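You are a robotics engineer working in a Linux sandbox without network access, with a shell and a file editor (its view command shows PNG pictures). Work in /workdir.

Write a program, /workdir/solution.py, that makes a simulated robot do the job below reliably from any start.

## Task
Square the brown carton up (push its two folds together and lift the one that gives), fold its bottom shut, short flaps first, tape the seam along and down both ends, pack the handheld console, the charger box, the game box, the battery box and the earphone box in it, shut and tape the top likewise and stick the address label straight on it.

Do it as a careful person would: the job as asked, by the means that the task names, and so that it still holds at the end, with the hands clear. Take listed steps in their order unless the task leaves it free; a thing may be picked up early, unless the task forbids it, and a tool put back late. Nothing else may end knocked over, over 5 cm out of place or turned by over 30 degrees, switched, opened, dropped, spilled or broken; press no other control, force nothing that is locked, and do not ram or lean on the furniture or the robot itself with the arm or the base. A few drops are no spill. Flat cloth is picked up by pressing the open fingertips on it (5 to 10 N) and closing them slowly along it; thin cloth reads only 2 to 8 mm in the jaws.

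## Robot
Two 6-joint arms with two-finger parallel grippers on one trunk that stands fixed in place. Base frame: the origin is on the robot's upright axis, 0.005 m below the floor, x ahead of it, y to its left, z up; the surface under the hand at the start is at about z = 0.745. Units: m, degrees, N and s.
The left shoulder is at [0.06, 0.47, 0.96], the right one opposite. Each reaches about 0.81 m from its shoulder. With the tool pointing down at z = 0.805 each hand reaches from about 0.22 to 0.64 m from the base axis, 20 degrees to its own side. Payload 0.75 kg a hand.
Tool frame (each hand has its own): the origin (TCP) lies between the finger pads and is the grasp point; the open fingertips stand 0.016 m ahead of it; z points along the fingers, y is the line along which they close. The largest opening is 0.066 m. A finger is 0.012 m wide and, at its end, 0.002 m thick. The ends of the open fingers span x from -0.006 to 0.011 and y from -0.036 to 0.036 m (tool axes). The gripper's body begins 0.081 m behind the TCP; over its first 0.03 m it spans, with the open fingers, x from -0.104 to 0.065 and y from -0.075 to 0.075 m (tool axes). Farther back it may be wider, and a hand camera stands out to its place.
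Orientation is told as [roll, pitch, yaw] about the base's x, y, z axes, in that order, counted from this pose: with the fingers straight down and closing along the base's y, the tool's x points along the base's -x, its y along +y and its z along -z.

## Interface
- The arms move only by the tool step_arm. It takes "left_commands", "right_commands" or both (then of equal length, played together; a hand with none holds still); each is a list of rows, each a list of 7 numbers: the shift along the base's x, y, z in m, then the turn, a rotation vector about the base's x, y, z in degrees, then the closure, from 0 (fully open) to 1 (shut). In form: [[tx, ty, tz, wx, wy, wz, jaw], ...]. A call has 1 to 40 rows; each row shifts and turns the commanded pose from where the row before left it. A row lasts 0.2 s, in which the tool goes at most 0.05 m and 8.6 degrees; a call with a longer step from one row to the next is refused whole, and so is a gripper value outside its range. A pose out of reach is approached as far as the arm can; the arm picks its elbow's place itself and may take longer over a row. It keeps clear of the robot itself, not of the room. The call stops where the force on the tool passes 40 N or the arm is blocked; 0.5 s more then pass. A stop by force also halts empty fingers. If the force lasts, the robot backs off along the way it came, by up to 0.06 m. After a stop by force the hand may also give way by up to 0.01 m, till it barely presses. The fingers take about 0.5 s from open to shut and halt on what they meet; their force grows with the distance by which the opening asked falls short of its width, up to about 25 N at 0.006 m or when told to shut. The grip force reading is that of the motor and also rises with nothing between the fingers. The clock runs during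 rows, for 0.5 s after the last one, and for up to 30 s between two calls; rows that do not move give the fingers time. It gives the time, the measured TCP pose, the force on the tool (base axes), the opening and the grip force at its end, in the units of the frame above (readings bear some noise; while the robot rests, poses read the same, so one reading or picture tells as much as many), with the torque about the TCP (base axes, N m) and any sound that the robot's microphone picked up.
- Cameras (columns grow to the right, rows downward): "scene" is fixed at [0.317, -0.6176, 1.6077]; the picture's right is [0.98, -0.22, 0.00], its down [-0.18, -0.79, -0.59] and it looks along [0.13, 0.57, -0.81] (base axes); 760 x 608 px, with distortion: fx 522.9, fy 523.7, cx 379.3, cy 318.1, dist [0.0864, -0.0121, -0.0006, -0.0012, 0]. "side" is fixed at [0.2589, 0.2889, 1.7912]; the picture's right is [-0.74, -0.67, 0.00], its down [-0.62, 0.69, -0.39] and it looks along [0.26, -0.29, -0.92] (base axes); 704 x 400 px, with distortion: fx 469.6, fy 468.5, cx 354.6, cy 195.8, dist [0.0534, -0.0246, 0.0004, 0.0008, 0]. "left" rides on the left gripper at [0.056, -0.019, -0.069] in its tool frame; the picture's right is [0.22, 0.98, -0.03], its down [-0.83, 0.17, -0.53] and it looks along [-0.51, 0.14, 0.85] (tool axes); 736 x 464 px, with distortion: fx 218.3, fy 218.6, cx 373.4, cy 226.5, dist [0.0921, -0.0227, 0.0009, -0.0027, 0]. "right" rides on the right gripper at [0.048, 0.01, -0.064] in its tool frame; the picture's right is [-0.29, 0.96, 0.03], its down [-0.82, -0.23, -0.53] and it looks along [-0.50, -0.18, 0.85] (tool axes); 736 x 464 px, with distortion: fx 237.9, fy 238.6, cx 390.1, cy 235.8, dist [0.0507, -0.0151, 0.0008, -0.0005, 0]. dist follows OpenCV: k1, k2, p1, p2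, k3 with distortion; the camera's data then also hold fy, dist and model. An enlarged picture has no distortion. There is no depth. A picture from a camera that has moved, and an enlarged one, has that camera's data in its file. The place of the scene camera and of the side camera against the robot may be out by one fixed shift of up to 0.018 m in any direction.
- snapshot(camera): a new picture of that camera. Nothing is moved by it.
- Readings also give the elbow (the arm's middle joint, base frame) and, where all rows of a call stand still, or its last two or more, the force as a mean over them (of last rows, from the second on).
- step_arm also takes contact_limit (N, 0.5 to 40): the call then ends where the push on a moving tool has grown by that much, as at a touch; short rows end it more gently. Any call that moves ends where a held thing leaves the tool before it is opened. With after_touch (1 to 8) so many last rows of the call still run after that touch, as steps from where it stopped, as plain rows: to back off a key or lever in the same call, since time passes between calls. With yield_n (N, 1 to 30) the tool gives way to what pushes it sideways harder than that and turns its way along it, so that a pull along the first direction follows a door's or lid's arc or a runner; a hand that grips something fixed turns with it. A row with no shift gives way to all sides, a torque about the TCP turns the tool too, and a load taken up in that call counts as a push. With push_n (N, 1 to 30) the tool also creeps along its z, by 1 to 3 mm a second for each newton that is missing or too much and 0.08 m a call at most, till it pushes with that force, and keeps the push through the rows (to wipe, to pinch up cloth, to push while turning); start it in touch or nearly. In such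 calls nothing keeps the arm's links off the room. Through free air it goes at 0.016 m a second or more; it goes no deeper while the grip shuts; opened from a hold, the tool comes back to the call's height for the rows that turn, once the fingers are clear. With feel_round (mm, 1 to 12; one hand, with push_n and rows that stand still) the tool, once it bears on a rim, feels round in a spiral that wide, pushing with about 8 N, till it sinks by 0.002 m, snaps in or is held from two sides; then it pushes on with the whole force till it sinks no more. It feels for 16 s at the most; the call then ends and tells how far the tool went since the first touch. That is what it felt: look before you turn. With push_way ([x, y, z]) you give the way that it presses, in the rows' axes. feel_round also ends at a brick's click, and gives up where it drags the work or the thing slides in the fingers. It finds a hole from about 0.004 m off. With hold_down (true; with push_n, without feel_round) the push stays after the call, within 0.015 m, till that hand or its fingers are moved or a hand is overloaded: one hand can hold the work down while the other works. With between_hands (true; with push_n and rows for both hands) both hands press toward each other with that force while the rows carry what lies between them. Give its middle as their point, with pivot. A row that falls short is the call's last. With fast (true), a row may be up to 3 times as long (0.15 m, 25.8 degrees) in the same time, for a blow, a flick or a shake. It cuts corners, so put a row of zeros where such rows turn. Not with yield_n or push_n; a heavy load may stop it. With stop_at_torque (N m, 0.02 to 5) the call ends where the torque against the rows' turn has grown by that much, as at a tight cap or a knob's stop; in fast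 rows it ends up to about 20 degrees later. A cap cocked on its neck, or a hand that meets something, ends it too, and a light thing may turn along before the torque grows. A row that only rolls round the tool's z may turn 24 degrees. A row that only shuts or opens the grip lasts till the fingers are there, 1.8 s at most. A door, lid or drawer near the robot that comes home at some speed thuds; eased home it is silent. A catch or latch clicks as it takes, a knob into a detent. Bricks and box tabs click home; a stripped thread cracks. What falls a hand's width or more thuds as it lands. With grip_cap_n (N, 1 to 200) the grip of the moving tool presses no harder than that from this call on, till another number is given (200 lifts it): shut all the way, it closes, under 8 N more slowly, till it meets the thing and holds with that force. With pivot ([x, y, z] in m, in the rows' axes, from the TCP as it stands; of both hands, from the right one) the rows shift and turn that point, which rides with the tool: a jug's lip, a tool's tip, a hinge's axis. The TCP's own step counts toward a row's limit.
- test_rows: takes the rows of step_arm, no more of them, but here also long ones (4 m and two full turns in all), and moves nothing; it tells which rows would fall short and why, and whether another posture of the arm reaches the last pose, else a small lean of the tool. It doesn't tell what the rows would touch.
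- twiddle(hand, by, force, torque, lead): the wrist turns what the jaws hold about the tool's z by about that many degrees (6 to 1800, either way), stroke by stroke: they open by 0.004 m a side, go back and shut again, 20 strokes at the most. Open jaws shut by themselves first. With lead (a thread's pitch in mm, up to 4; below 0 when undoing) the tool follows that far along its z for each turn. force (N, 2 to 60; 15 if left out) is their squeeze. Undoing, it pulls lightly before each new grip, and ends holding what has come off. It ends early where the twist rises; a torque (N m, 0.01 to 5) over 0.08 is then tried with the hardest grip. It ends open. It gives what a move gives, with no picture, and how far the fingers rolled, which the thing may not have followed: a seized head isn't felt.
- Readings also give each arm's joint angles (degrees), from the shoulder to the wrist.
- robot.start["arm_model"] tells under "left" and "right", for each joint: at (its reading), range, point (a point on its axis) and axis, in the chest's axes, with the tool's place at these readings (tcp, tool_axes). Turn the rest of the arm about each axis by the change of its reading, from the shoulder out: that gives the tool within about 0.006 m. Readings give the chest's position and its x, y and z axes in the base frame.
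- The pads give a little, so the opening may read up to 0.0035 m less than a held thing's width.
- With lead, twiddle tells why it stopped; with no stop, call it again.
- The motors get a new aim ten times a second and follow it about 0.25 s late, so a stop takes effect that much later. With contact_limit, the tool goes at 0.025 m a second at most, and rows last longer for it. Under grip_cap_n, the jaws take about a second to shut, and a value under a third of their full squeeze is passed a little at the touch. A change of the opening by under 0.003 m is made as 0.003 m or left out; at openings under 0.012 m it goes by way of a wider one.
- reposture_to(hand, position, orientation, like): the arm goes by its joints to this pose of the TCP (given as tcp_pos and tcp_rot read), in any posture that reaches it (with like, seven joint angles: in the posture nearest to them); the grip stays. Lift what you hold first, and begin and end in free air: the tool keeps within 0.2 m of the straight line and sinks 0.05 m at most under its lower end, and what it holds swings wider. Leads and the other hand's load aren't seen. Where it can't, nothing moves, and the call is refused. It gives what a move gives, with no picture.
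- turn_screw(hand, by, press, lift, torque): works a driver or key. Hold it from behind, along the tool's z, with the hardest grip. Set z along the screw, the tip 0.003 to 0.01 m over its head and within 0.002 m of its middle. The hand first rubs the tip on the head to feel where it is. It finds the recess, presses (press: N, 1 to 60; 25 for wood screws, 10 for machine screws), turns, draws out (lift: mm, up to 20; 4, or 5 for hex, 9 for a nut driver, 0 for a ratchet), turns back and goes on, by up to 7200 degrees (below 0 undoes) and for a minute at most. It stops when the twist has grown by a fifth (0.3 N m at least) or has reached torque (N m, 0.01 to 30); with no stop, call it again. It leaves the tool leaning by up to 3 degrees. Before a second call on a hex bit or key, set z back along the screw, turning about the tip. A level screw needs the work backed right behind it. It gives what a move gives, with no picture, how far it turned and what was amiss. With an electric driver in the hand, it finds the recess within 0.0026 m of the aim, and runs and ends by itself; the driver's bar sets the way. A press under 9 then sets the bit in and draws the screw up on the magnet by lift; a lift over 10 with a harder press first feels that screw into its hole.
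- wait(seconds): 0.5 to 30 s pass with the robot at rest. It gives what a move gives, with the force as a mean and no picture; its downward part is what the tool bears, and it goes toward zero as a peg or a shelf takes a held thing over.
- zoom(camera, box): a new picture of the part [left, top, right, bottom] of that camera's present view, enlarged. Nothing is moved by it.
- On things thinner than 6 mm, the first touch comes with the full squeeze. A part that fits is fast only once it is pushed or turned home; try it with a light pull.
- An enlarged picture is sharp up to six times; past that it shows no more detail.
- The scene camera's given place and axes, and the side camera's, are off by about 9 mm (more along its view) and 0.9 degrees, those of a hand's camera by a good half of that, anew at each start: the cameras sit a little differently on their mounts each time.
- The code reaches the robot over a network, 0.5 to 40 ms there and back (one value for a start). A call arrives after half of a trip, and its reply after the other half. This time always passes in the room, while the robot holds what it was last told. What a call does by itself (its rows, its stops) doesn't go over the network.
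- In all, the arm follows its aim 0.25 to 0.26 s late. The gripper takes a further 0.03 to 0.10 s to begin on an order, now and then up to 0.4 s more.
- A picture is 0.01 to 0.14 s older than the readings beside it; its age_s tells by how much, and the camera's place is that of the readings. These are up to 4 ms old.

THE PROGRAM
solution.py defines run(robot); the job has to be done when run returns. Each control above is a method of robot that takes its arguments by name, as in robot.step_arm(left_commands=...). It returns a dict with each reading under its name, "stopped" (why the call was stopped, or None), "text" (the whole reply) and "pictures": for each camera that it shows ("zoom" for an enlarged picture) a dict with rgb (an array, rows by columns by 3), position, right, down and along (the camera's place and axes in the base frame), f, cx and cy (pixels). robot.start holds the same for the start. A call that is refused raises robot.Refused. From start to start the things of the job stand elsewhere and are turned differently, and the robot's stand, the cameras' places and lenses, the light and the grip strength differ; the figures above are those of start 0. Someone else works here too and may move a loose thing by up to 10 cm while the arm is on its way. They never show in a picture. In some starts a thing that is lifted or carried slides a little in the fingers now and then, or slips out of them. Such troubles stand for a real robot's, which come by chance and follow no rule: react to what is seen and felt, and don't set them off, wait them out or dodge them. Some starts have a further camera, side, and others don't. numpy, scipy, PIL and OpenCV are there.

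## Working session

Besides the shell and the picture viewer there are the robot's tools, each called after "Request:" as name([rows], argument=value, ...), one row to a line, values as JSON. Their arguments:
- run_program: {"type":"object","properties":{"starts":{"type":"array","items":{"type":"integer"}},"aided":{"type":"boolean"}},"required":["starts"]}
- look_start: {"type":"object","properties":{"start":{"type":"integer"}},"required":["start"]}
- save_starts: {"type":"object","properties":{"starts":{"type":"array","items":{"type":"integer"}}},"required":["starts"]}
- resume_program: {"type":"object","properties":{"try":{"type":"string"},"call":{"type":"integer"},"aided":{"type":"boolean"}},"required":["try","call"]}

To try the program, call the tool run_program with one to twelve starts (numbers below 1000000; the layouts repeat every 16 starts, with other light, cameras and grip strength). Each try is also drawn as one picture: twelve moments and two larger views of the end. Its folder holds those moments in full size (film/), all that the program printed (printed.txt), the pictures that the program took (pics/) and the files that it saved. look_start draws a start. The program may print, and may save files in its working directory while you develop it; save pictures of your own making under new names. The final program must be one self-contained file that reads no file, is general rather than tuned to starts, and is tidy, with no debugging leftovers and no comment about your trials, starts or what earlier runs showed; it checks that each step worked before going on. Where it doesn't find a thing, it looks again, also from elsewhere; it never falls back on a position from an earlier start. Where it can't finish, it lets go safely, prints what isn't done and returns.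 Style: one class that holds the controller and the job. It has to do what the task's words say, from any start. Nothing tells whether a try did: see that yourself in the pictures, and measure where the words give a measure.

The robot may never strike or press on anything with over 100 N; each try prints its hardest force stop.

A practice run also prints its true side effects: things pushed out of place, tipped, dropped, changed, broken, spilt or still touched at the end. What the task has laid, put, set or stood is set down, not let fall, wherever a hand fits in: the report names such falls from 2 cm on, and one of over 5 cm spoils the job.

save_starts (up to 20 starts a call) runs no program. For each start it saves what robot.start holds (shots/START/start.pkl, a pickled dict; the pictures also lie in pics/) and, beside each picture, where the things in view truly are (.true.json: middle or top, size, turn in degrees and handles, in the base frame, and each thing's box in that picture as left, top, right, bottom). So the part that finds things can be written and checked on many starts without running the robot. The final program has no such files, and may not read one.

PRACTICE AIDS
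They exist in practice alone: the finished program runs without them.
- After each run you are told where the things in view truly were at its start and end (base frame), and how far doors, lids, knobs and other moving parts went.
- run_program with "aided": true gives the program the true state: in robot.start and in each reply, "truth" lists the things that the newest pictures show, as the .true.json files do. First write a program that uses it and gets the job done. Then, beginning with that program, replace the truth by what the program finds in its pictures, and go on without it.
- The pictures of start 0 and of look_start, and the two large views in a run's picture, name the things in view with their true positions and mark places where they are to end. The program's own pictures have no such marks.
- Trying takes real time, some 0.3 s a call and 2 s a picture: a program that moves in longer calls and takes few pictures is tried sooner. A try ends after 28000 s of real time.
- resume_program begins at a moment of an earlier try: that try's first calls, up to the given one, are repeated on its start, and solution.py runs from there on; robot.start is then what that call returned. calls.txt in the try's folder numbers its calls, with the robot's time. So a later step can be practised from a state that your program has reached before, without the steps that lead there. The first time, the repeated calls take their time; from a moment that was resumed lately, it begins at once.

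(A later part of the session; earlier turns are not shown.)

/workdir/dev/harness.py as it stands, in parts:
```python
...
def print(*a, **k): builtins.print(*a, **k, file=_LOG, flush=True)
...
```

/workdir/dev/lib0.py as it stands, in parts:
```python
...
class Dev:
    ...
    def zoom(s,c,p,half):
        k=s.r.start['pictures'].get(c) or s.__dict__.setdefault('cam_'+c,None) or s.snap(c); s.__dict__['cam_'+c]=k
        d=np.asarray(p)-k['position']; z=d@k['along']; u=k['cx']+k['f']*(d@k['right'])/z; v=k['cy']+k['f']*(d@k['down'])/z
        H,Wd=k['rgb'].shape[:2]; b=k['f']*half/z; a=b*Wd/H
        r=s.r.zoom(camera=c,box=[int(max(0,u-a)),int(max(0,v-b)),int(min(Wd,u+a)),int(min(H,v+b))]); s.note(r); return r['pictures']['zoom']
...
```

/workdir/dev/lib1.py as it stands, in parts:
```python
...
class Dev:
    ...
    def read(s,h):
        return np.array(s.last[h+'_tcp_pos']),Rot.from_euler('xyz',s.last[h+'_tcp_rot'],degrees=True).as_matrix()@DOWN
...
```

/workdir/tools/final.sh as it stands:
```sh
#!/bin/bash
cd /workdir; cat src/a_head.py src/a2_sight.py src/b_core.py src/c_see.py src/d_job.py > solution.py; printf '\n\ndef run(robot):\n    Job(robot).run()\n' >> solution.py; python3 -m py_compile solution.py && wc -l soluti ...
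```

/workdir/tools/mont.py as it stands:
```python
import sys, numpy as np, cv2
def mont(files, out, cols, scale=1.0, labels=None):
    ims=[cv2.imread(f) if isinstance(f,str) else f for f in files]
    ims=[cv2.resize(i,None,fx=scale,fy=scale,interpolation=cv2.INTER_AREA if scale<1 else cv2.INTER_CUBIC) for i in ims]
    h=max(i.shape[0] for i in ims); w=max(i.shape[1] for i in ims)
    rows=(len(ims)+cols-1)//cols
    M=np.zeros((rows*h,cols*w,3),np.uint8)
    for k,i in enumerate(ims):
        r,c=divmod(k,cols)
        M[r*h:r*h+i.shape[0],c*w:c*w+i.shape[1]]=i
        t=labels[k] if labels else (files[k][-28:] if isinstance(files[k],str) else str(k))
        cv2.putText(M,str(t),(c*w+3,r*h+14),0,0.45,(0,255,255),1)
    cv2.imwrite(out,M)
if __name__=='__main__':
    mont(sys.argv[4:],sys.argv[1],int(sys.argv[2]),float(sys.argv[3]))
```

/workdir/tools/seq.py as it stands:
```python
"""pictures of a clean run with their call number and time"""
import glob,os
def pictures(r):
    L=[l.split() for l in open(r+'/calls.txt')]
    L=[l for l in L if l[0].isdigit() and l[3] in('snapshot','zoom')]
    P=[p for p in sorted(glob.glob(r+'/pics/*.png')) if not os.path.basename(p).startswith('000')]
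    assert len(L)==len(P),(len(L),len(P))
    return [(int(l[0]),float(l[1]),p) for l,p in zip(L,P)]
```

Request:
resume_program(try="120_start320012", call=378, aided=true)

```text
start 320012: the program ran to its end; ended at 635 s after 2 calls; force stops 0; side effects: pk earphones is still touched; handheld console was let fall 5 cm into its place; picture: runs/122_start320012/film.png
truly, at the start (base frame, m): brown carton middle [0.41, 0.163, 0.746], turned -71.0 degrees; handheld console middle [0.452, 0.543, 0.762], turned -89.0 degrees; brown carton inside top [0.368, 0.148, 0.822], turned -71.0 degrees; charger box middle [0.362, 0.587, 0.768], turned -131.0 degrees; game box middle [0.354, 0.485, 0.76], turned 161.0 degrees; battery box middle [0.258, 0.606, 0.761], turned -165.0 degrees; earphone box middle [0.245, 0.485, 0.764], turned 23.0 degrees; address label middle [0.408, -0.341, 0.827], turned -72.0 degrees; brown carton back bottom flap middle [0.376, -0.008, 0.755], turned to 0.0 degrees (shut 90.0, open 0.0); brown carton right bottom flap middle [0.391, -0.04, 0.748], turned to -0.0 degrees (shut 90.0, open 0.0); brown carton back wall middle [0.46, 0.021, 0.755], turned to 178.0 degrees (shut 90.0, open 0.0); brown carton right wall middle [0.471, -0.012, 0.748], turned to 2.0 degrees (shut 90.0, open 0.0); brown carton front bottom flap middle [0.326, 0.133, 0.746], turned to 0.0 degrees (shut 90.0, open 0.0); brown carton left bottom flap middle [0.318, 0.168, 0.752], turned to 0.0 degrees (shut 90.0, open 0.0); brown carton left wall middle [0.399, 0.196, 0.752], turned to 2.0 degrees (shut 90.0, open 0.0); brown carton back top flap middle [0.543, 0.05, 0.755], turned to 0.0 degrees (shut 90.0, open 0.0)
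truly, at the end (base frame, m): brown carton middle [0.524, 0.038, 0.796], turned -97.0 degrees; handheld console middle [0.462, 0.117, 0.761], turned -13.0 degrees; brown carton inside top [0.448, 0.048, 0.752], turned -97.0 degrees; charger box middle [0.414, 0.045, 0.764], turned -8.0 degrees; game box middle [0.472, -0.03, 0.76], turned 170.0 degrees; battery box middle [0.489, 0.048, 0.757], turned 169.0 degrees; earphone box middle [0.45, 0.079, 0.97], turned -98.0 degrees; address label middle [0.408, -0.341, 0.827], turned -72.0 degrees; brown carton left top flap middle [0.462, 0.159, 0.881], turned to -1.1 degrees (shut 90.0, open 0.0); brown carton back top flap middle [0.338, 0.06, 0.864], turned to -62.9 degrees (shut 90.0, open 0.0); brown carton front top flap middle [0.557, 0.034, 0.865], turned to -62.3 degrees (shut 90.0, open 0.0); brown carton right top flap middle [0.433, -0.064, 0.881], turned to 0.0 degrees (shut 90.0, open 0.0); brown carton left wall middle [0.462, 0.158, 0.796], turned to 89.3 degrees (shut 90.0, open 0.0); brown carton back wall middle [0.371, 0.056, 0.796], turned to 90.7 degrees (shut 90.0, open 0.0); brown carton left bottom flap middle [0.457, 0.12, 0.749], turned to 89.9 degrees (shut 90.0, open 0.0); brown carton right wall middle [0.433, -0.064, 0.796], turned to 89.3 degrees (shut 90.0, open 0.0)
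truly, parts that move: brown carton back bottom flap turns from 90 (shut) to 0 (open) degrees: 0 at the start, -2.8 to 90.3 on the way, 90.2 at the end; brown carton right bottom flap turns from 90 (shut) to 0 (open) degrees: -0 at the start, -0 to 140.8 on the way, 89.9 at the end; brown carton back wall turns from 90 (shut) to 0 (open) degrees: 178 at the start, 45 to 178 on the way, 90.7 at the end; brown carton right wall turns from 90 (shut) to 0 (open) degrees: 2 at the start, 2 to 135 on the way, 89.3 at the end; brown carton front bottom flap turns from 90 (shut) to 0 (open) degrees: 0 at the start, -0.3 to 90.3 on the way, 90.2 at the end; brown carton left bottom flap turns from 90 (shut) to 0 (open) degrees: 0 at the start, 0 to 141.3 on the way, 89.9 at the end; brown carton left wall turns from 90 (shut) to 0 (open) degrees: 2 at the start, 2 to 90.2 on the way, 89.3 at the end; brown carton back top flap turns from 90 (shut) to 0 (open) degrees: 0 at the start, -106.5 to 1.9 on the way, -62.9 at the end
time: 634.9
left_tcp_pos: [0.4495, 0.0809, 0.9825]
left_tcp_rot: [-15.9, -0.3, -7.8]
left_wrist_force: [-10.0, 9.6, -5.1]
left_moment: [-0.06, -0.17, 0.06]
left_width: 0.0482
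left_finger_force: 13.3
left_joint angles: [40.2, 34.4, 0.0, 55.5, 13.4, 81.5, 31.3]
left_elbow: [0.227, 0.329, 1.174]
right_tcp_pos: [0.3239, -0.1779, 1.0736]
right_tcp_rot: [7.1, -5.7, 65.8]
right_wrist_force: [1.8, 2.0, 0.6]
right_moment: [-0.05, 0.13, 0.04]
right_width: 0.0659
right_finger_force: 0.1
right_joint angles: [43.5, 4.8, 0.0, 82.0, 8.7, 90.7, -22.4]
right_elbow: [0.121, -0.412, 1.254]
left joints allow a turn about the tool's z of: [200.0, -140.0]
chest position: [-0.0001, -0.0, 0.96]
chest axes: [[1.0, 0.0, 0.0], [0.0, 1.0, 0.0], [0.0, 0.0, 1.0]]
None
```

```bash
cd /workdir && tools/final.sh
```

```text
1488 solution.py
```

```bash
cd /workdir && python3 - <<'E'
exec(open('tools/seq.py').read())
P={c:p.split('/')[-1] for c,t,p in pictures('runs/120_start320012')}
L=[l.split() for l in open('runs/120_start320012/calls.txt')]
L=[l for l in L if l[0].isdigit()]
o=[]
for a,b in zip(L,L[1:]):
    c=int(b[0])
    if 135<c<372:
        o.append('%d:%s'%(c, P[c][:-4] if c in P else '%.1f'%(float(b[1])-float(a[1]))) if b[3]!='zoom' else 'z')
print(' '.join(o))
E
sed -n 1,53p src/a_head.py; grep -n -A14 "^def leeway" src/a_head.py;  grep -n -A30 "^def inverse" src/a_head.py
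```

```text
136:6.8 137:1.7 138:5.6 139:163_left 140:164_right z z 143:3.4 144:4.6 145:8.5 146:2.1 147:2.6 148:174_left 149:175_right z z 152:2.3 153:179_right z z 156:5.8 157:183_right z z 160:1.7 161:2.7 162:2.0 163:5.3 164:1.8 165:2.9 166:2.2 167:194_left 168:195_right z z 171:3.4 172:2.4 173:2.1 174:1.5 175:3.2 176:6.1 177:1.4 178:1.1 179:2.0 180:1.7 181:1.3 182:4.2 183:1.9 184:5.4 185:4.9 186:1.1 187:1.2 188:2.3 189:1.4 190:2.5 191:1.1 192:1.8 193:1.5 194:6.4 195:5.8 196:0.7 197:2.4 198:3.1 199:5.2 200:232_left 201:233_right z z 204:3.0 205:237_left 206:238_right 207:4.7 208:7.0 209:1.6 210:2.7 211:244_left 212:245_right z z 215:6.2 216:2.4 217:5.1 218:4.2 219:1.3 220:3.2 221:255_left 222:256_right z z 225:6.1 226:1.3 227:2.0 228:4.9 229:1.1 230:1.4 231:1.3 232:2.0 233:268_left 234:269_right z z 237:6.4 238:3.3 239:8.5 240:2.4 241:5.4 242:278_left 243:279_right z z 246:2.7 247:283_left 248:1.7 249:285_left z z 252:5.3 253:289_left 254:1.2 255:1.5 256:2.4 257:1.5 258:5.8 259:3.1 260:1.3 261:1.4 262:3.3 263:2.6 264:301_left 265:302_right z z 268:3.0 269:306_left 270:2.2 271:308_left 272:1.8 273:310_left z z 276:6.6 277:315_left 278:1.2 279:1.5 280:2.6 281:1.5 282:7.6 283:2.9 284:1.6 285:1.3 286:3.1 287:2.4 288:326_left 289:327_right z z 292:2.8 293:332_left 294:2.3 295:334_left 296:1.7 297:336_left z z 300:3.3 301:340_left 302:1.2 303:1.6 304:2.5 305:1.6 306:3.7 307:3.3 308:1.4 309:1.3 310:3.8 311:2.3 312:352_left 313:353_right z z 316:2.8 317:357_left 318:2.4 319:359_left 320:1.7 321:361_left z z 324:3.3 325:365_left 326:1.2 327:1.5 328:3.2 329:1.5 330:4.4 331:2.7 332:0.7 333:0.8 334:0.7 335:0.8 336:0.7 337:0.7 338:1.4 339:1.7 340:1.6 341:1.5 342:1.8 343:1.3 344:2.4 345:386_left 346:387_right z z 349:2.9 350:391_left 351:2.2 352:393_left 353:1.8 354:395_left z z 357:3.8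 358:4.4 359:2.9 360:402_left 361:403_right z z 364:2.9 365:407_left 366:2.1 367:409_left 368:1.7 369:411_left z z
"""Erects, packs, tapes and labels a carton with two soft-jointed arms.

Places are in the base frame (m) and angles in degrees. A hand's place is the
point midway between its fingertips.
"""
from collections import namedtuple
from contextlib import suppress
from functools import partial

import cv2
import numpy as np
from scipy import sparse
from scipy.optimize import least_squares
from scipy.sparse.csgraph import connected_components
from scipy.spatial.transform import Rotation

X, Y, Z = np.eye(3)
HANDS = ("left", "right")
SIDE = {"left": 1, "right": -1}

# The arms: links, joint ranges, and how the soft joints trail their command.
SHOULDER = {hand: np.array([0.06, 0.47 * SIDE[hand], 0.96]) for hand in HANDS}
UPPER_ARM, FOREARM, HAND, TIP = np.array([0.0595, 0, 0.3]), 0.3, 0.2157, 0.016
MIRROR = {"left": np.array([-1, 1, 1, -1, 1, -1]), "right": np.ones(6)}
LOWEST = np.array([-170, -100, 22, -172, 10, -173])
HIGHEST = np.array([170, 68, 172, 172, 123, 173])
GIVE = np.array([0.35, 0.216, 0.25, 0.65, 0.4, 3.0])  # degrees per N m
SAG = np.array([0, 0.21, 0.11, 0.48, 0.25, 0])  # degrees per N m of the arm's own weight
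STICTION = np.array([0.15, 0.6, 0.42, 0.16, 0.22, 0.2])  # degrees
DRAG = np.array([0.15, 0.8, 1.05, 0.04, 0.17, 0.01])  # N m of friction in the force reading
PLAY = np.array([1.5, 0.3, 0.3, 3, 3, 3])  # degrees by which a joint may be off its reading
DOWN = np.diag([-1.0, 1, -1])
HULL = np.array([(x, side * y, -back) for side in (-1, 1)  # the corners of the open hand, in the tool's axes
                 for x, y, back in ((0, 0.036, 0), (0.02, 0.062, 0.07), (0.02, 0.076, 0.09), (0.065, 0.02, 0.09), (-0.113, 0.025, 0.11))])
BENCH = [(0.205, 0.835), (0.168, 0.92)]  # the robot's bench and the arms' feet on it: no part of a hand may be both nearer and lower

# Postures (right arm; mirrored for the left) from which the hand cameras see the leaflet and the table.
SURVEY = [(75, -10, 110, -45, 65, 40), (60, 5, 135, -115, 40, 105), (80, 10, 135, -80, 85, 20), (40, 20, 100, -80, 40, -40),
          (80, -5, 120, -85, 60, -130), (0, -25, 140, 45, 25, -150), (-15, 0, 110, 70, 60, -110), (-10, 15, 60, 30, 95, -125),
          (20, 25, 95, 95, 30, -60), (-15, -30, 130, 65, 95, -5), (20, 20, 80, 70, 45, 75), (-5, -25, 135, 105, 45, 125)]

# The carton: its walls and flaps, and the spot (x, y, heading of the seam) where both hands reach it best.
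LONG, SHORT, DEEP, FLAP = 0.224, 0.153, 0.101, 0.075
TALL, LOW = 0.175, 0.104  # the height of its rim when it stands on open flaps, and on shut ones
ABREAST = (0.425, 0.055, -90)

# The tape gun in its own axes: toward the roller, toward the roll's side, and up as it lies.
ROLLER, ROLL, GRIP = np.array([0.1415, -0.0505, 0]), np.array([0.037, 0.009, 0]), np.array([-0.036, -0.017, -0.014])
GUN_WEIGHT = 4.5  # N

BOARD, LABEL = (0.24, 0.34), (0.114, 0.076)

# What is packed: usual size, hue, and berth (along and across the seam, and how the hand leans there). Those that share a berth are stacked.
158:def leeway(q):
159-    """Degrees by which a posture keeps off the joints' ends and the singular postures."""
160-    return min(np.min(q - LOWEST), np.min(HIGHEST - q))
161-
162-
163-def jacobian(arm):
164-    """Joint torques for a unit force (first three columns) and torque at the fingertips."""
165-    return np.hstack([np.cross(arm.hinges, arm.place - arm.points), arm.hinges])
166-
167-
168-def own_weight(arm):
169-    """Joint torques of the arm's own weight."""
170-    masses = ((arm.elbow, 8, 2), (arm.wrist, 4, 3), (arm.wrist + 0.1 * arm.axes[:, 2], 8, 6))
171-    return sum(np.cross(arm.hinges, at - arm.points) @ (-weight * Z) * (np.arange(6) < joints) for at, weight, joints in masses)
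172-
147:def inverse(hand, place, axes):
148-    """Joint angles for a pose; out of reach, those of the stretched arm."""
149-    wrist = place - HAND * axes[:, 2] - SHOULDER[hand]
150-    upper, crank = np.linalg.norm(UPPER_ARM), np.arctan2(UPPER_ARM[0], UPPER_ARM[2])
151-    bend = np.arccos(np.clip((wrist @ wrist - upper ** 2 - FOREARM ** 2) / (2 * upper * FOREARM), -1, 1))
152-    lift = np.arctan2(np.hypot(*wrist[:2]), wrist[2]) - np.arctan2(FOREARM * np.sin(bend), upper + FOREARM * np.cos(bend))
153-    m = (turn(Z * heading(wrist)) @ turn(Y * np.degrees(lift + bend))).T @ axes
154-    return np.degrees([np.arctan2(wrist[1], wrist[0]), lift - crank, bend + crank, np.arctan2(m[1, 2], m[0, 2]),
155-                       np.arccos(np.clip(m[2, 2], -1, 1)), np.arctan2(m[2, 1], -m[2, 0])])
156-
157-
158-def leeway(q):
159-    """Degrees by which a posture keeps off the joints' ends and the singular postures."""
160-    return min(np.min(q - LOWEST), np.min(HIGHEST - q))
161-
162-
163-def jacobian(arm):
164-    """Joint torques for a unit force (first three columns) and torque at the fingertips."""
165-    return np.hstack([np.cross(arm.hinges, arm.place - arm.points), arm.hinges])
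166-
167-
168-def own_weight(arm):
169-    """Joint torques of the arm's own weight."""
170-    masses = ((arm.elbow, 8, 2), (arm.wrist, 4, 3), (arm.wrist + 0.1 * arm.axes[:, 2], 8, 6))
171-    return sum(np.cross(arm.hinges, at - arm.points) @ (-weight * Z) * (np.arange(6) < joints) for at, weight, joints in masses)
172-
173-
174-def project(view, points):
175-    """Pixels of points; those behind or beside the camera land far outside the picture."""
176-    local = (points - view.place).astype(np.float32) @ view.axes.astype(np.float32)
177-    depth = np.maximum(local[..., 2], 1e-4)
```

```bash
cd /workdir && cat > tmp/probe.py <<'E'
import numpy as np
def run(robot):
    s = robot.start
    print('\n'.join(l for l in s['text'].split('\n') if not l.startswith(('right', 'chest')))); print(s['stopped'])
    r = robot.zoom(camera='scene', box=[270, 170, 490, 346])
    robot.snapshot(camera='left')
    robot.snapshot(camera='right')
    for t in r.get('truth') or []:
        if 'tilt' in t and 'carton' not in t['name']: print(t['name'], {k: np.round(v, 3).tolist() for k, v in t.items() if k in ('centre', 'yaw', 'tilt', 'size')})
E
cp tmp/probe.py solution.py
```

```text
(no output)
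```

Request:
resume_program(try="120_start320012", call=260, aided=true)

```text
start 320012: the program ran to its end; ended at 472 s after 3 calls; force stops 0; side effects: pk handheld is still touched; picture: runs/123_start320012/film.png
truly, at the start (base frame, m): brown carton middle [0.41, 0.163, 0.746], turned -71.0 degrees; handheld console middle [0.452, 0.543, 0.762], turned -89.0 degrees; brown carton inside top [0.368, 0.148, 0.822], turned -71.0 degrees; charger box middle [0.362, 0.587, 0.768], turned -131.0 degrees; game box middle [0.354, 0.485, 0.76], turned 161.0 degrees; battery box middle [0.258, 0.606, 0.761], turned -165.0 degrees; earphone box middle [0.245, 0.485, 0.764], turned 23.0 degrees; address label middle [0.408, -0.341, 0.827], turned -72.0 degrees; brown carton back bottom flap middle [0.376, -0.008, 0.755], turned to 0.0 degrees (shut 90.0, open 0.0); brown carton right bottom flap middle [0.391, -0.04, 0.748], turned to -0.0 degrees (shut 90.0, open 0.0); brown carton back wall middle [0.46, 0.021, 0.755], turned to 178.0 degrees (shut 90.0, open 0.0); brown carton right wall middle [0.471, -0.012, 0.748], turned to 2.0 degrees (shut 90.0, open 0.0); brown carton front bottom flap middle [0.326, 0.133, 0.746], turned to 0.0 degrees (shut 90.0, open 0.0); brown carton left bottom flap middle [0.318, 0.168, 0.752], turned to 0.0 degrees (shut 90.0, open 0.0); brown carton left wall middle [0.399, 0.196, 0.752], turned to 2.0 degrees (shut 90.0, open 0.0); brown carton back top flap middle [0.543, 0.05, 0.755], turned to 0.0 degrees (shut 90.0, open 0.0)
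truly, at the end (base frame, m): brown carton middle [0.522, 0.04, 0.796], turned -96.0 degrees; handheld console middle [0.473, 0.095, 0.812], turned -27.0 degrees; brown carton inside top [0.446, 0.048, 0.752], turned -96.0 degrees; charger box middle [0.362, 0.587, 0.768], turned -131.0 degrees; game box middle [0.354, 0.485, 0.76], turned 161.0 degrees; battery box middle [0.258, 0.606, 0.761], turned -165.0 degrees; earphone box middle [0.245, 0.485, 0.764], turned 23.0 degrees; address label middle [0.408, -0.341, 0.827], turned -72.0 degrees; brown carton left bottom flap middle [0.454, 0.12, 0.749], turned to 89.9 degrees (shut 90.0, open 0.0); brown carton left wall middle [0.457, 0.158, 0.796], turned to 89.3 degrees (shut 90.0, open 0.0); brown carton back bottom flap middle [0.407, 0.05, 0.746], turned to 90.2 degrees (shut 90.0, open 0.0); brown carton back wall middle [0.369, 0.054, 0.796], turned to 90.7 degrees (shut 90.0, open 0.0); brown carton front bottom flap middle [0.484, 0.044, 0.746], turned to 90.2 degrees (shut 90.0, open 0.0); brown carton left top flap middle [0.457, 0.158, 0.881], turned to 0.0 degrees (shut 90.0, open 0.0); brown carton back top flap middle [0.336, 0.057, 0.865], turned to -62.4 degrees (shut 90.0, open 0.0); brown carton right bottom flap middle [0.438, -0.026, 0.749], turned to 89.9 degrees (shut 90.0, open 0.0)
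truly, parts that move: brown carton back bottom flap turns from 90 (shut) to 0 (open) degrees: 0 at the start, -2.8 to 90.3 on the way, 90.2 at the end; brown carton right bottom flap turns from 90 (shut) to 0 (open) degrees: -0 at the start, -0 to 140.8 on the way, 89.9 at the end; brown carton back wall turns from 90 (shut) to 0 (open) degrees: 178 at the start, 45 to 178 on the way, 90.7 at the end; brown carton right wall turns from 90 (shut) to 0 (open) degrees: 2 at the start, 2 to 135 on the way, 89.3 at the end; brown carton front bottom flap turns from 90 (shut) to 0 (open) degrees: 0 at the start, -0.3 to 90.3 on the way, 90.2 at the end; brown carton left bottom flap turns from 90 (shut) to 0 (open) degrees: 0 at the start, 0 to 141.3 on the way, 89.9 at the end; brown carton left wall turns from 90 (shut) to 0 (open) degrees: 2 at the start, 2 to 90.2 on the way, 89.3 at the end; brown carton back top flap turns from 90 (shut) to 0 (open) degrees: 0 at the start, -106.5 to 1.9 on the way, -62.4 at the end
time: 471.7
left_tcp_pos: [0.4351, 0.1083, 0.7854]
left_tcp_rot: [23.2, -0.2, -4.1]
left_wrist_force: [3.5, -3.4, 0.5]
left_moment: [0.25, 0.16, 0.01]
left_width: 0.0537
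left_finger_force: 14.0
left_joint angles: [50.0, 59.5, 0.0, 48.4, -16.0, 89.1, 48.5]
left_elbow: [0.245, 0.249, 1.061]
left joints allow a turn about the tool's z of: [220.0, -120.0]
None
handheld console {'centre': [0.473, 0.095, 0.812], 'size': [0.123, 0.054, 0.02], 'yaw': -27.0, 'tilt': 50}
charger box {'centre': [0.362, 0.587, 0.768], 'size': [0.062, 0.046, 0.033], 'yaw': -131.0, 'tilt': 0}
game box {'centre': [0.354, 0.485, 0.76], 'size': [0.067, 0.05, 0.017], 'yaw': 161.0, 'tilt': 0}
battery box {'centre': [0.258, 0.606, 0.761], 'size': [0.057, 0.038, 0.019], 'yaw': -165.0, 'tilt': 0}
earphone box {'centre': [0.245, 0.485, 0.764], 'size': [0.05, 0.05, 0.025], 'yaw': 23.0, 'tilt': 0}
address label {'centre': [0.408, -0.341, 0.827], 'size': [0.076, 0.114, 0.0], 'yaw': -72.0, 'tilt': 0}
```

```bash
cd /workdir && tools/final.sh; ls runs/123*/pics
```

```text
1488 solution.py
299_zoom.json
299_zoom.png
300_left.json
300_left.png
301_right.json
301_right.png
```

```bash
cd /workdir && P=runs/120_start320012/pics; Q=runs/123_start320012/pics; python3 tools/mont.py tmp/v.png 3 0.8 $P/278*.png $P/279*.png $P/280*.png $P/283*.png $P/289*.png $Q/299*.png $Q/300*.png $P/306*.png $P/281*.png
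```

```text
(no output)
```

View /workdir/tmp/v.png

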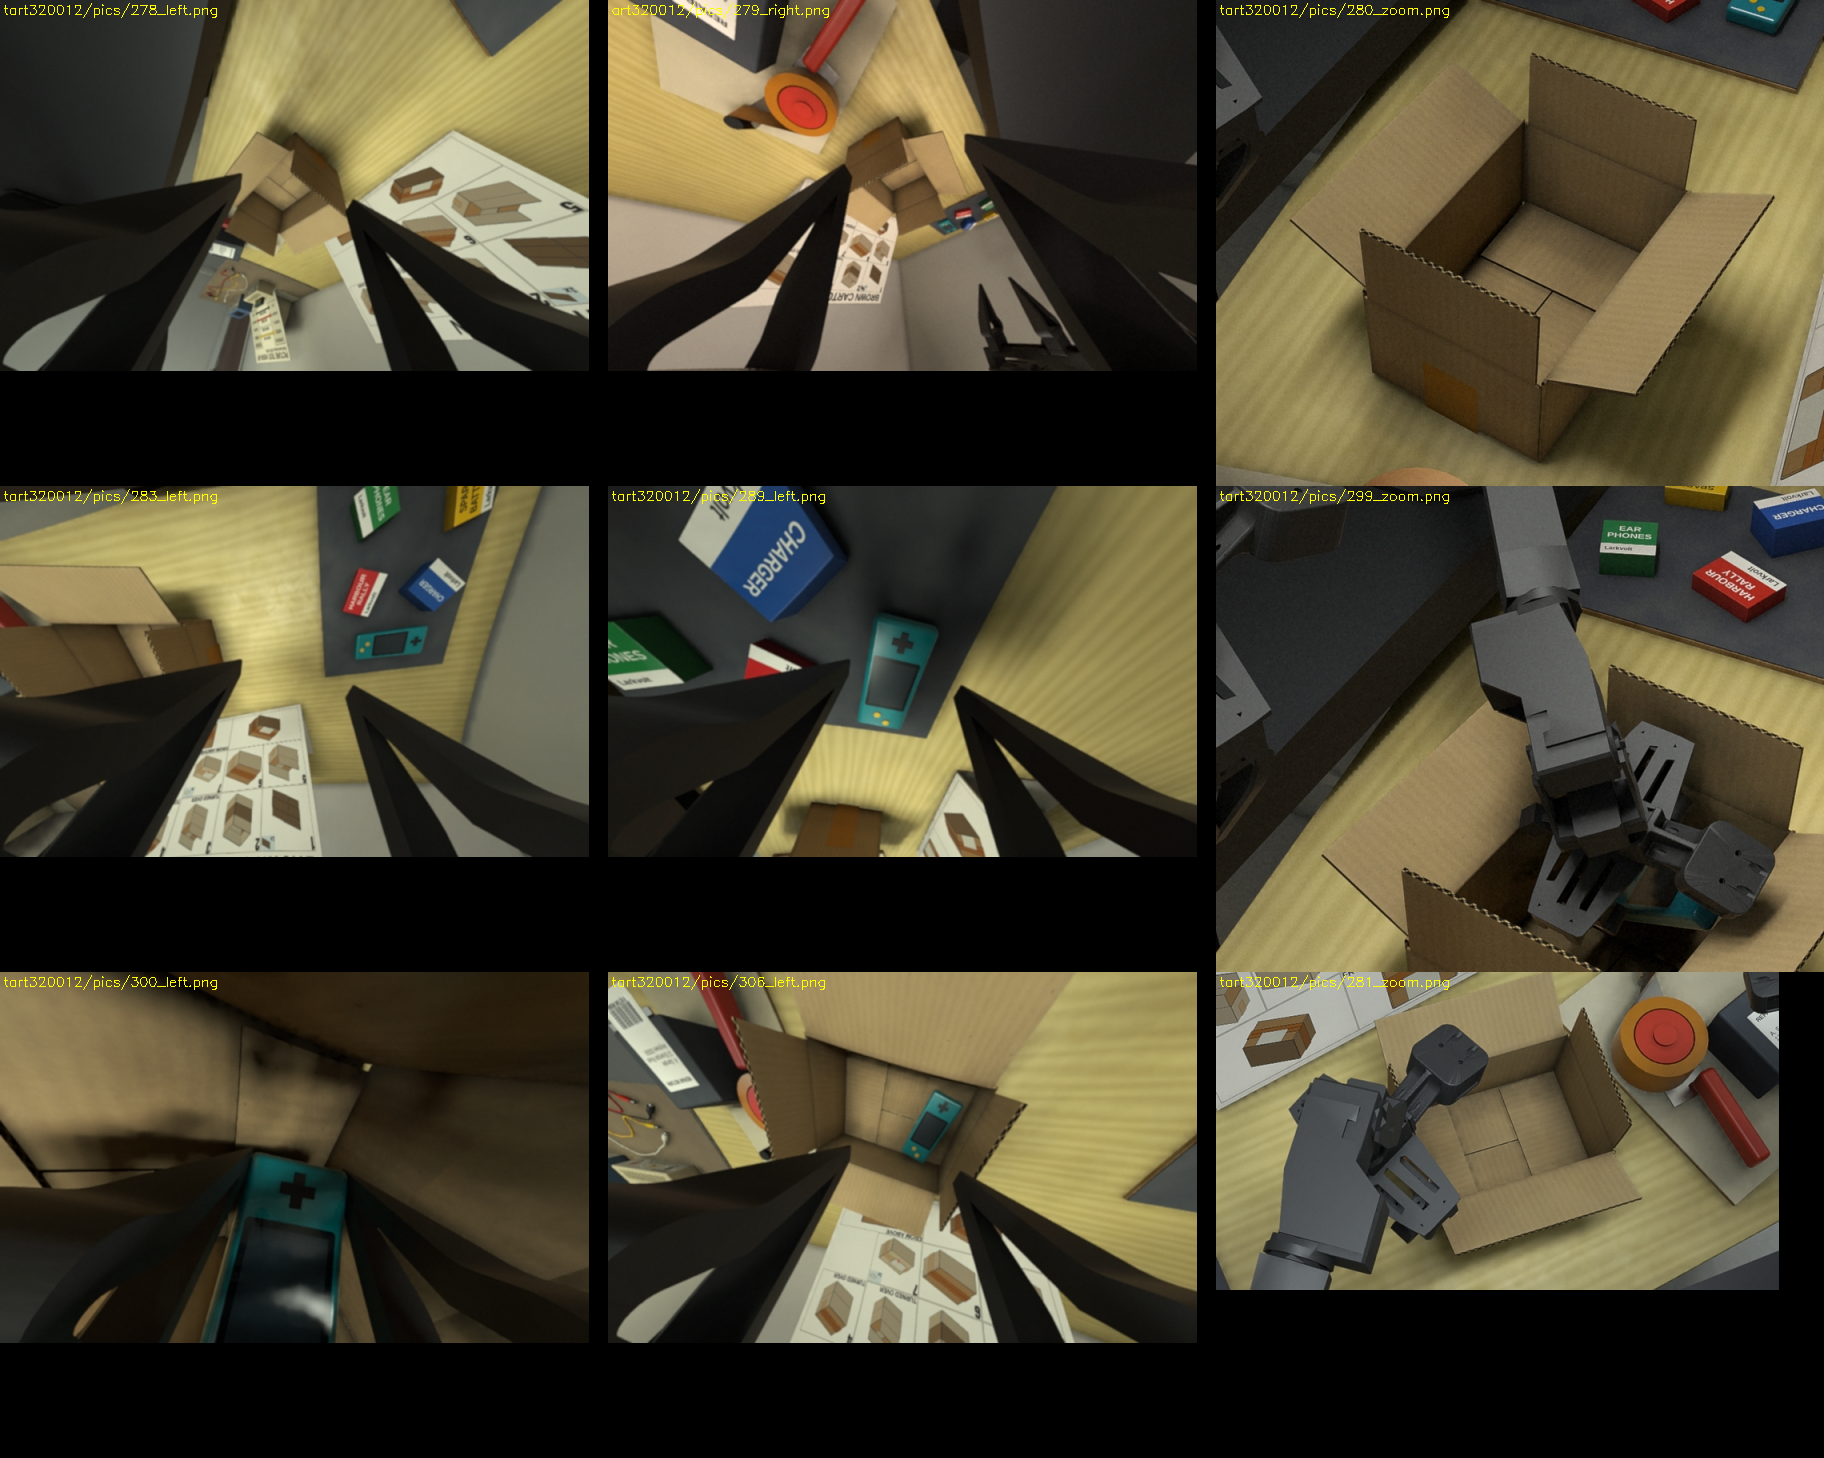

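```bash
cd /workdir && cat > tmp/probe.py <<'E'
import numpy as np
def run(robot):
    s = robot.start
    print('\n'.join(l for l in s['text'].split('\n') if not l.startswith(('right', 'chest')))); print(s['stopped'])
    r = robot.snapshot(camera='left')
    for t in r.get('truth') or []:
        if 'console' in t['name']: print(t['name'], {k: np.round(v, 3).tolist() for k, v in t.items() if k in ('centre', 'yaw', 'tilt', 'size')})
E
cp tmp/probe.py solution.py
```

```text
(no output)
```

Request:
resume_program(try="120_start320012", call=258, aided=true)

```text
start 320012: the program ran to its end; ended at 467 s after 1 calls; force stops 0; side effects: pk handheld is still touched; picture: runs/124_start320012/film.png
truly, at the start (base frame, m): brown carton middle [0.41, 0.163, 0.746], turned -71.0 degrees; handheld console middle [0.452, 0.543, 0.762], turned -89.0 degrees; brown carton inside top [0.368, 0.148, 0.822], turned -71.0 degrees; charger box middle [0.362, 0.587, 0.768], turned -131.0 degrees; game box middle [0.354, 0.485, 0.76], turned 161.0 degrees; battery box middle [0.258, 0.606, 0.761], turned -165.0 degrees; earphone box middle [0.245, 0.485, 0.764], turned 23.0 degrees; address label middle [0.408, -0.341, 0.827], turned -72.0 degrees; brown carton back bottom flap middle [0.376, -0.008, 0.755], turned to 0.0 degrees (shut 90.0, open 0.0); brown carton right bottom flap middle [0.391, -0.04, 0.748], turned to -0.0 degrees (shut 90.0, open 0.0); brown carton back wall middle [0.46, 0.021, 0.755], turned to 178.0 degrees (shut 90.0, open 0.0); brown carton right wall middle [0.471, -0.012, 0.748], turned to 2.0 degrees (shut 90.0, open 0.0); brown carton front bottom flap middle [0.326, 0.133, 0.746], turned to 0.0 degrees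 (shut 90.0, open 0.0); brown carton left bottom flap middle [0.318, 0.168, 0.752], turned to 0.0 degrees (shut 90.0, open 0.0); brown carton left wall middle [0.399, 0.196, 0.752], turned to 2.0 degrees (shut 90.0, open 0.0); brown carton back top flap middle [0.543, 0.05, 0.755], turned to 0.0 degrees (shut 90.0, open 0.0)
truly, at the end (base frame, m): brown carton middle [0.509, 0.043, 0.796], turned -94.0 degrees; handheld console middle [0.487, 0.074, 0.966], turned -3.0 degrees; brown carton inside top [0.433, 0.048, 0.752], turned -94.0 degrees; charger box middle [0.362, 0.587, 0.768], turned -131.0 degrees; game box middle [0.354, 0.485, 0.76], turned 161.0 degrees; battery box middle [0.258, 0.606, 0.761], turned -165.0 degrees; earphone box middle [0.245, 0.485, 0.764], turned 23.0 degrees; address label middle [0.408, -0.341, 0.827], turned -72.0 degrees; brown carton left top flap middle [0.44, 0.159, 0.881], turned to 0.0 degrees (shut 90.0, open 0.0); brown carton back top flap middle [0.322, 0.054, 0.864], turned to -62.9 degrees (shut 90.0, open 0.0); brown carton front top flap middle [0.543, 0.04, 0.865], turned to -62.3 degrees (shut 90.0, open 0.0); brown carton right top flap middle [0.425, -0.064, 0.881], turned to -0.0 degrees (shut 90.0, open 0.0); brown carton left wall middle [0.44, 0.159, 0.796], turned to 89.3 degrees (shut 90.0, open 0.0); brown carton back wall middle [0.356, 0.052, 0.796], turned to 90.7 degrees (shut 90.0, open 0.0); brown carton right wall middle [0.425, -0.064, 0.796], turned to 89.3 degrees (shut 90.0, open 0.0); brown carton left bottom flap middle [0.438, 0.121, 0.749], turned to 89.9 degrees (shut 90.0, open 0.0)
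truly, parts that move: brown carton back bottom flap turns from 90 (shut) to 0 (open) degrees: 0 at the start, -2.8 to 90.3 on the way, 90.2 at the end; brown carton right bottom flap turns from 90 (shut) to 0 (open) degrees: -0 at the start, -0 to 140.8 on the way, 90 at the end; brown carton back wall turns from 90 (shut) to 0 (open) degrees: 178 at the start, 45 to 178 on the way, 90.7 at the end; brown carton right wall turns from 90 (shut) to 0 (open) degrees: 2 at the start, 2 to 135 on the way, 89.3 at the end; brown carton front bottom flap turns from 90 (shut) to 0 (open) degrees: 0 at the start, -0.3 to 90.3 on the way, 90.2 at the end; brown carton left bottom flap turns from 90 (shut) to 0 (open) degrees: 0 at the start, 0 to 141.3 on the way, 89.9 at the end; brown carton left wall turns from 90 (shut) to 0 (open) degrees: 2 at the start, 2 to 90.2 on the way, 89.3 at the end; brown carton back top flap turns from 90 (shut) to 0 (open) degrees: 0 at the start, -106.5 to 1.9 on the way, -62.9 at the end
time: 467.3
left_tcp_pos: [0.4327, 0.0786, 0.9787]
left_tcp_rot: [-15.9, -0.3, -3.3]
left_wrist_force: [-8.7, 9.2, -5.4]
left_moment: [0.03, 0.0, -0.01]
left_width: 0.0537
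left_finger_force: 14.0
left_joint angles: [41.9, 30.7, 0.0, 62.5, 12.5, 76.9, 36.7]
left_elbow: [0.212, 0.333, 1.187]
left joints allow a turn about the tool's z of: [210.0, -130.0]
None
handheld console {'centre': [0.487, 0.074, 0.966], 'size': [0.123, 0.054, 0.02], 'yaw': -3.0, 'tilt': 15}
```

Request:
resume_program(try="120_start320012", call=257, aided=true)

```text
start 320012: the program ran to its end; ended at 462 s after 1 calls; force stops 0; side effects: pk handheld is still touched; picture: runs/125_start320012/film.png
truly, at the start (base frame, m): brown carton middle [0.41, 0.163, 0.746], turned -71.0 degrees; handheld console middle [0.452, 0.543, 0.762], turned -89.0 degrees; brown carton inside top [0.368, 0.148, 0.822], turned -71.0 degrees; charger box middle [0.362, 0.587, 0.768], turned -131.0 degrees; game box middle [0.354, 0.485, 0.76], turned 161.0 degrees; battery box middle [0.258, 0.606, 0.761], turned -165.0 degrees; earphone box middle [0.245, 0.485, 0.764], turned 23.0 degrees; address label middle [0.408, -0.341, 0.827], turned -72.0 degrees; brown carton back bottom flap middle [0.376, -0.008, 0.755], turned to 0.0 degrees (shut 90.0, open 0.0); brown carton right bottom flap middle [0.391, -0.04, 0.748], turned to -0.0 degrees (shut 90.0, open 0.0); brown carton back wall middle [0.46, 0.021, 0.755], turned to 178.0 degrees (shut 90.0, open 0.0); brown carton right wall middle [0.471, -0.012, 0.748], turned to 2.0 degrees (shut 90.0, open 0.0); brown carton front bottom flap middle [0.326, 0.133, 0.746], turned to 0.0 degrees (shut 90.0, open 0.0); brown carton left bottom flap middle [0.318, 0.168, 0.752], turned to 0.0 degrees (shut 90.0, open 0.0); brown carton left wall middle [0.399, 0.196, 0.752], turned to 2.0 degrees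 (shut 90.0, open 0.0); brown carton back top flap middle [0.543, 0.05, 0.755], turned to 0.0 degrees (shut 90.0, open 0.0)
truly, at the end (base frame, m): brown carton middle [0.509, 0.043, 0.796], turned -94.0 degrees; handheld console middle [0.451, 0.481, 0.826], turned -88.0 degrees; brown carton inside top [0.433, 0.048, 0.752], turned -94.0 degrees; charger box middle [0.362, 0.587, 0.768], turned -131.0 degrees; game box middle [0.354, 0.485, 0.76], turned 161.0 degrees; battery box middle [0.258, 0.606, 0.761], turned -165.0 degrees; earphone box middle [0.245, 0.485, 0.764], turned 23.0 degrees; address label middle [0.408, -0.341, 0.827], turned -72.0 degrees; black job board middle [0.349, 0.531, 0.748], turned 93.0 degrees; brown carton right top flap middle [0.425, -0.064, 0.881], turned to -0.0 degrees (shut 90.0, open 0.0); brown carton back top flap middle [0.322, 0.054, 0.864], turned to -62.9 degrees (shut 90.0, open 0.0); brown carton right wall middle [0.425, -0.064, 0.796], turned to 89.3 degrees (shut 90.0, open 0.0); red tape gun middle [0.436, -0.208, 0.781], turned 7.0 degrees; label feeder middle [0.433, -0.333, 0.789], turned -72.0 degrees; brown carton back wall middle [0.356, 0.052, 0.796], turned to 90.7 degrees (shut 90.0, open 0.0); cream job board middle [0.452, -0.265, 0.748], turned -72.0 degrees
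truly, parts that move: brown carton back bottom flap turns from 90 (shut) to 0 (open) degrees: 0 at the start, -2.8 to 90.3 on the way, 90.2 at the end; brown carton right bottom flap turns from 90 (shut) to 0 (open) degrees: -0 at the start, -0 to 140.8 on the way, 90 at the end; brown carton back wall turns from 90 (shut) to 0 (open) degrees: 178 at the start, 45 to 178 on the way, 90.7 at the end; brown carton right wall turns from 90 (shut) to 0 (open) degrees: 2 at the start, 2 to 135 on the way, 89.3 at the end; brown carton front bottom flap turns from 90 (shut) to 0 (open) degrees: 0 at the start, -0.3 to 90.3 on the way, 90.2 at the end; brown carton left bottom flap turns from 90 (shut) to 0 (open) degrees: 0 at the start, 0 to 141.3 on the way, 89.9 at the end; brown carton left wall turns from 90 (shut) to 0 (open) degrees: 2 at the start, 2 to 90.2 on the way, 89.3 at the end; brown carton back top flap turns from 90 (shut) to 0 (open) degrees: 0 at the start, -106.5 to 1.9 on the way, -62.9 at the end
time: 461.5
left_tcp_pos: [0.4498, 0.5354, 0.8371]
left_tcp_rot: [0.5, 0.0, -88.4]
left_wrist_force: [-0.4, 0.2, -7.1]
left_moment: [0.12, -0.19, -0.01]
left_width: 0.0537
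left_finger_force: 14.0
left_joint angles: [-9.6, 19.8, 0.0, 108.3, 0.0, 51.3, -98.1]
left_elbow: [0.215, 0.496, 1.222]
left joints allow a turn about the tool's z of: [70.0, -270.0]
None
handheld console {'centre': [0.451, 0.481, 0.826], 'size': [0.123, 0.054, 0.02], 'yaw': -88.0, 'tilt': 0}
```

```bash
cd /workdir && tools/final.sh; python3 tools/mont.py tmp/v.png 2 1 runs/125*/pics/*left.png runs/124*/pics/*left.png
```

```text
1488 solution.py
```

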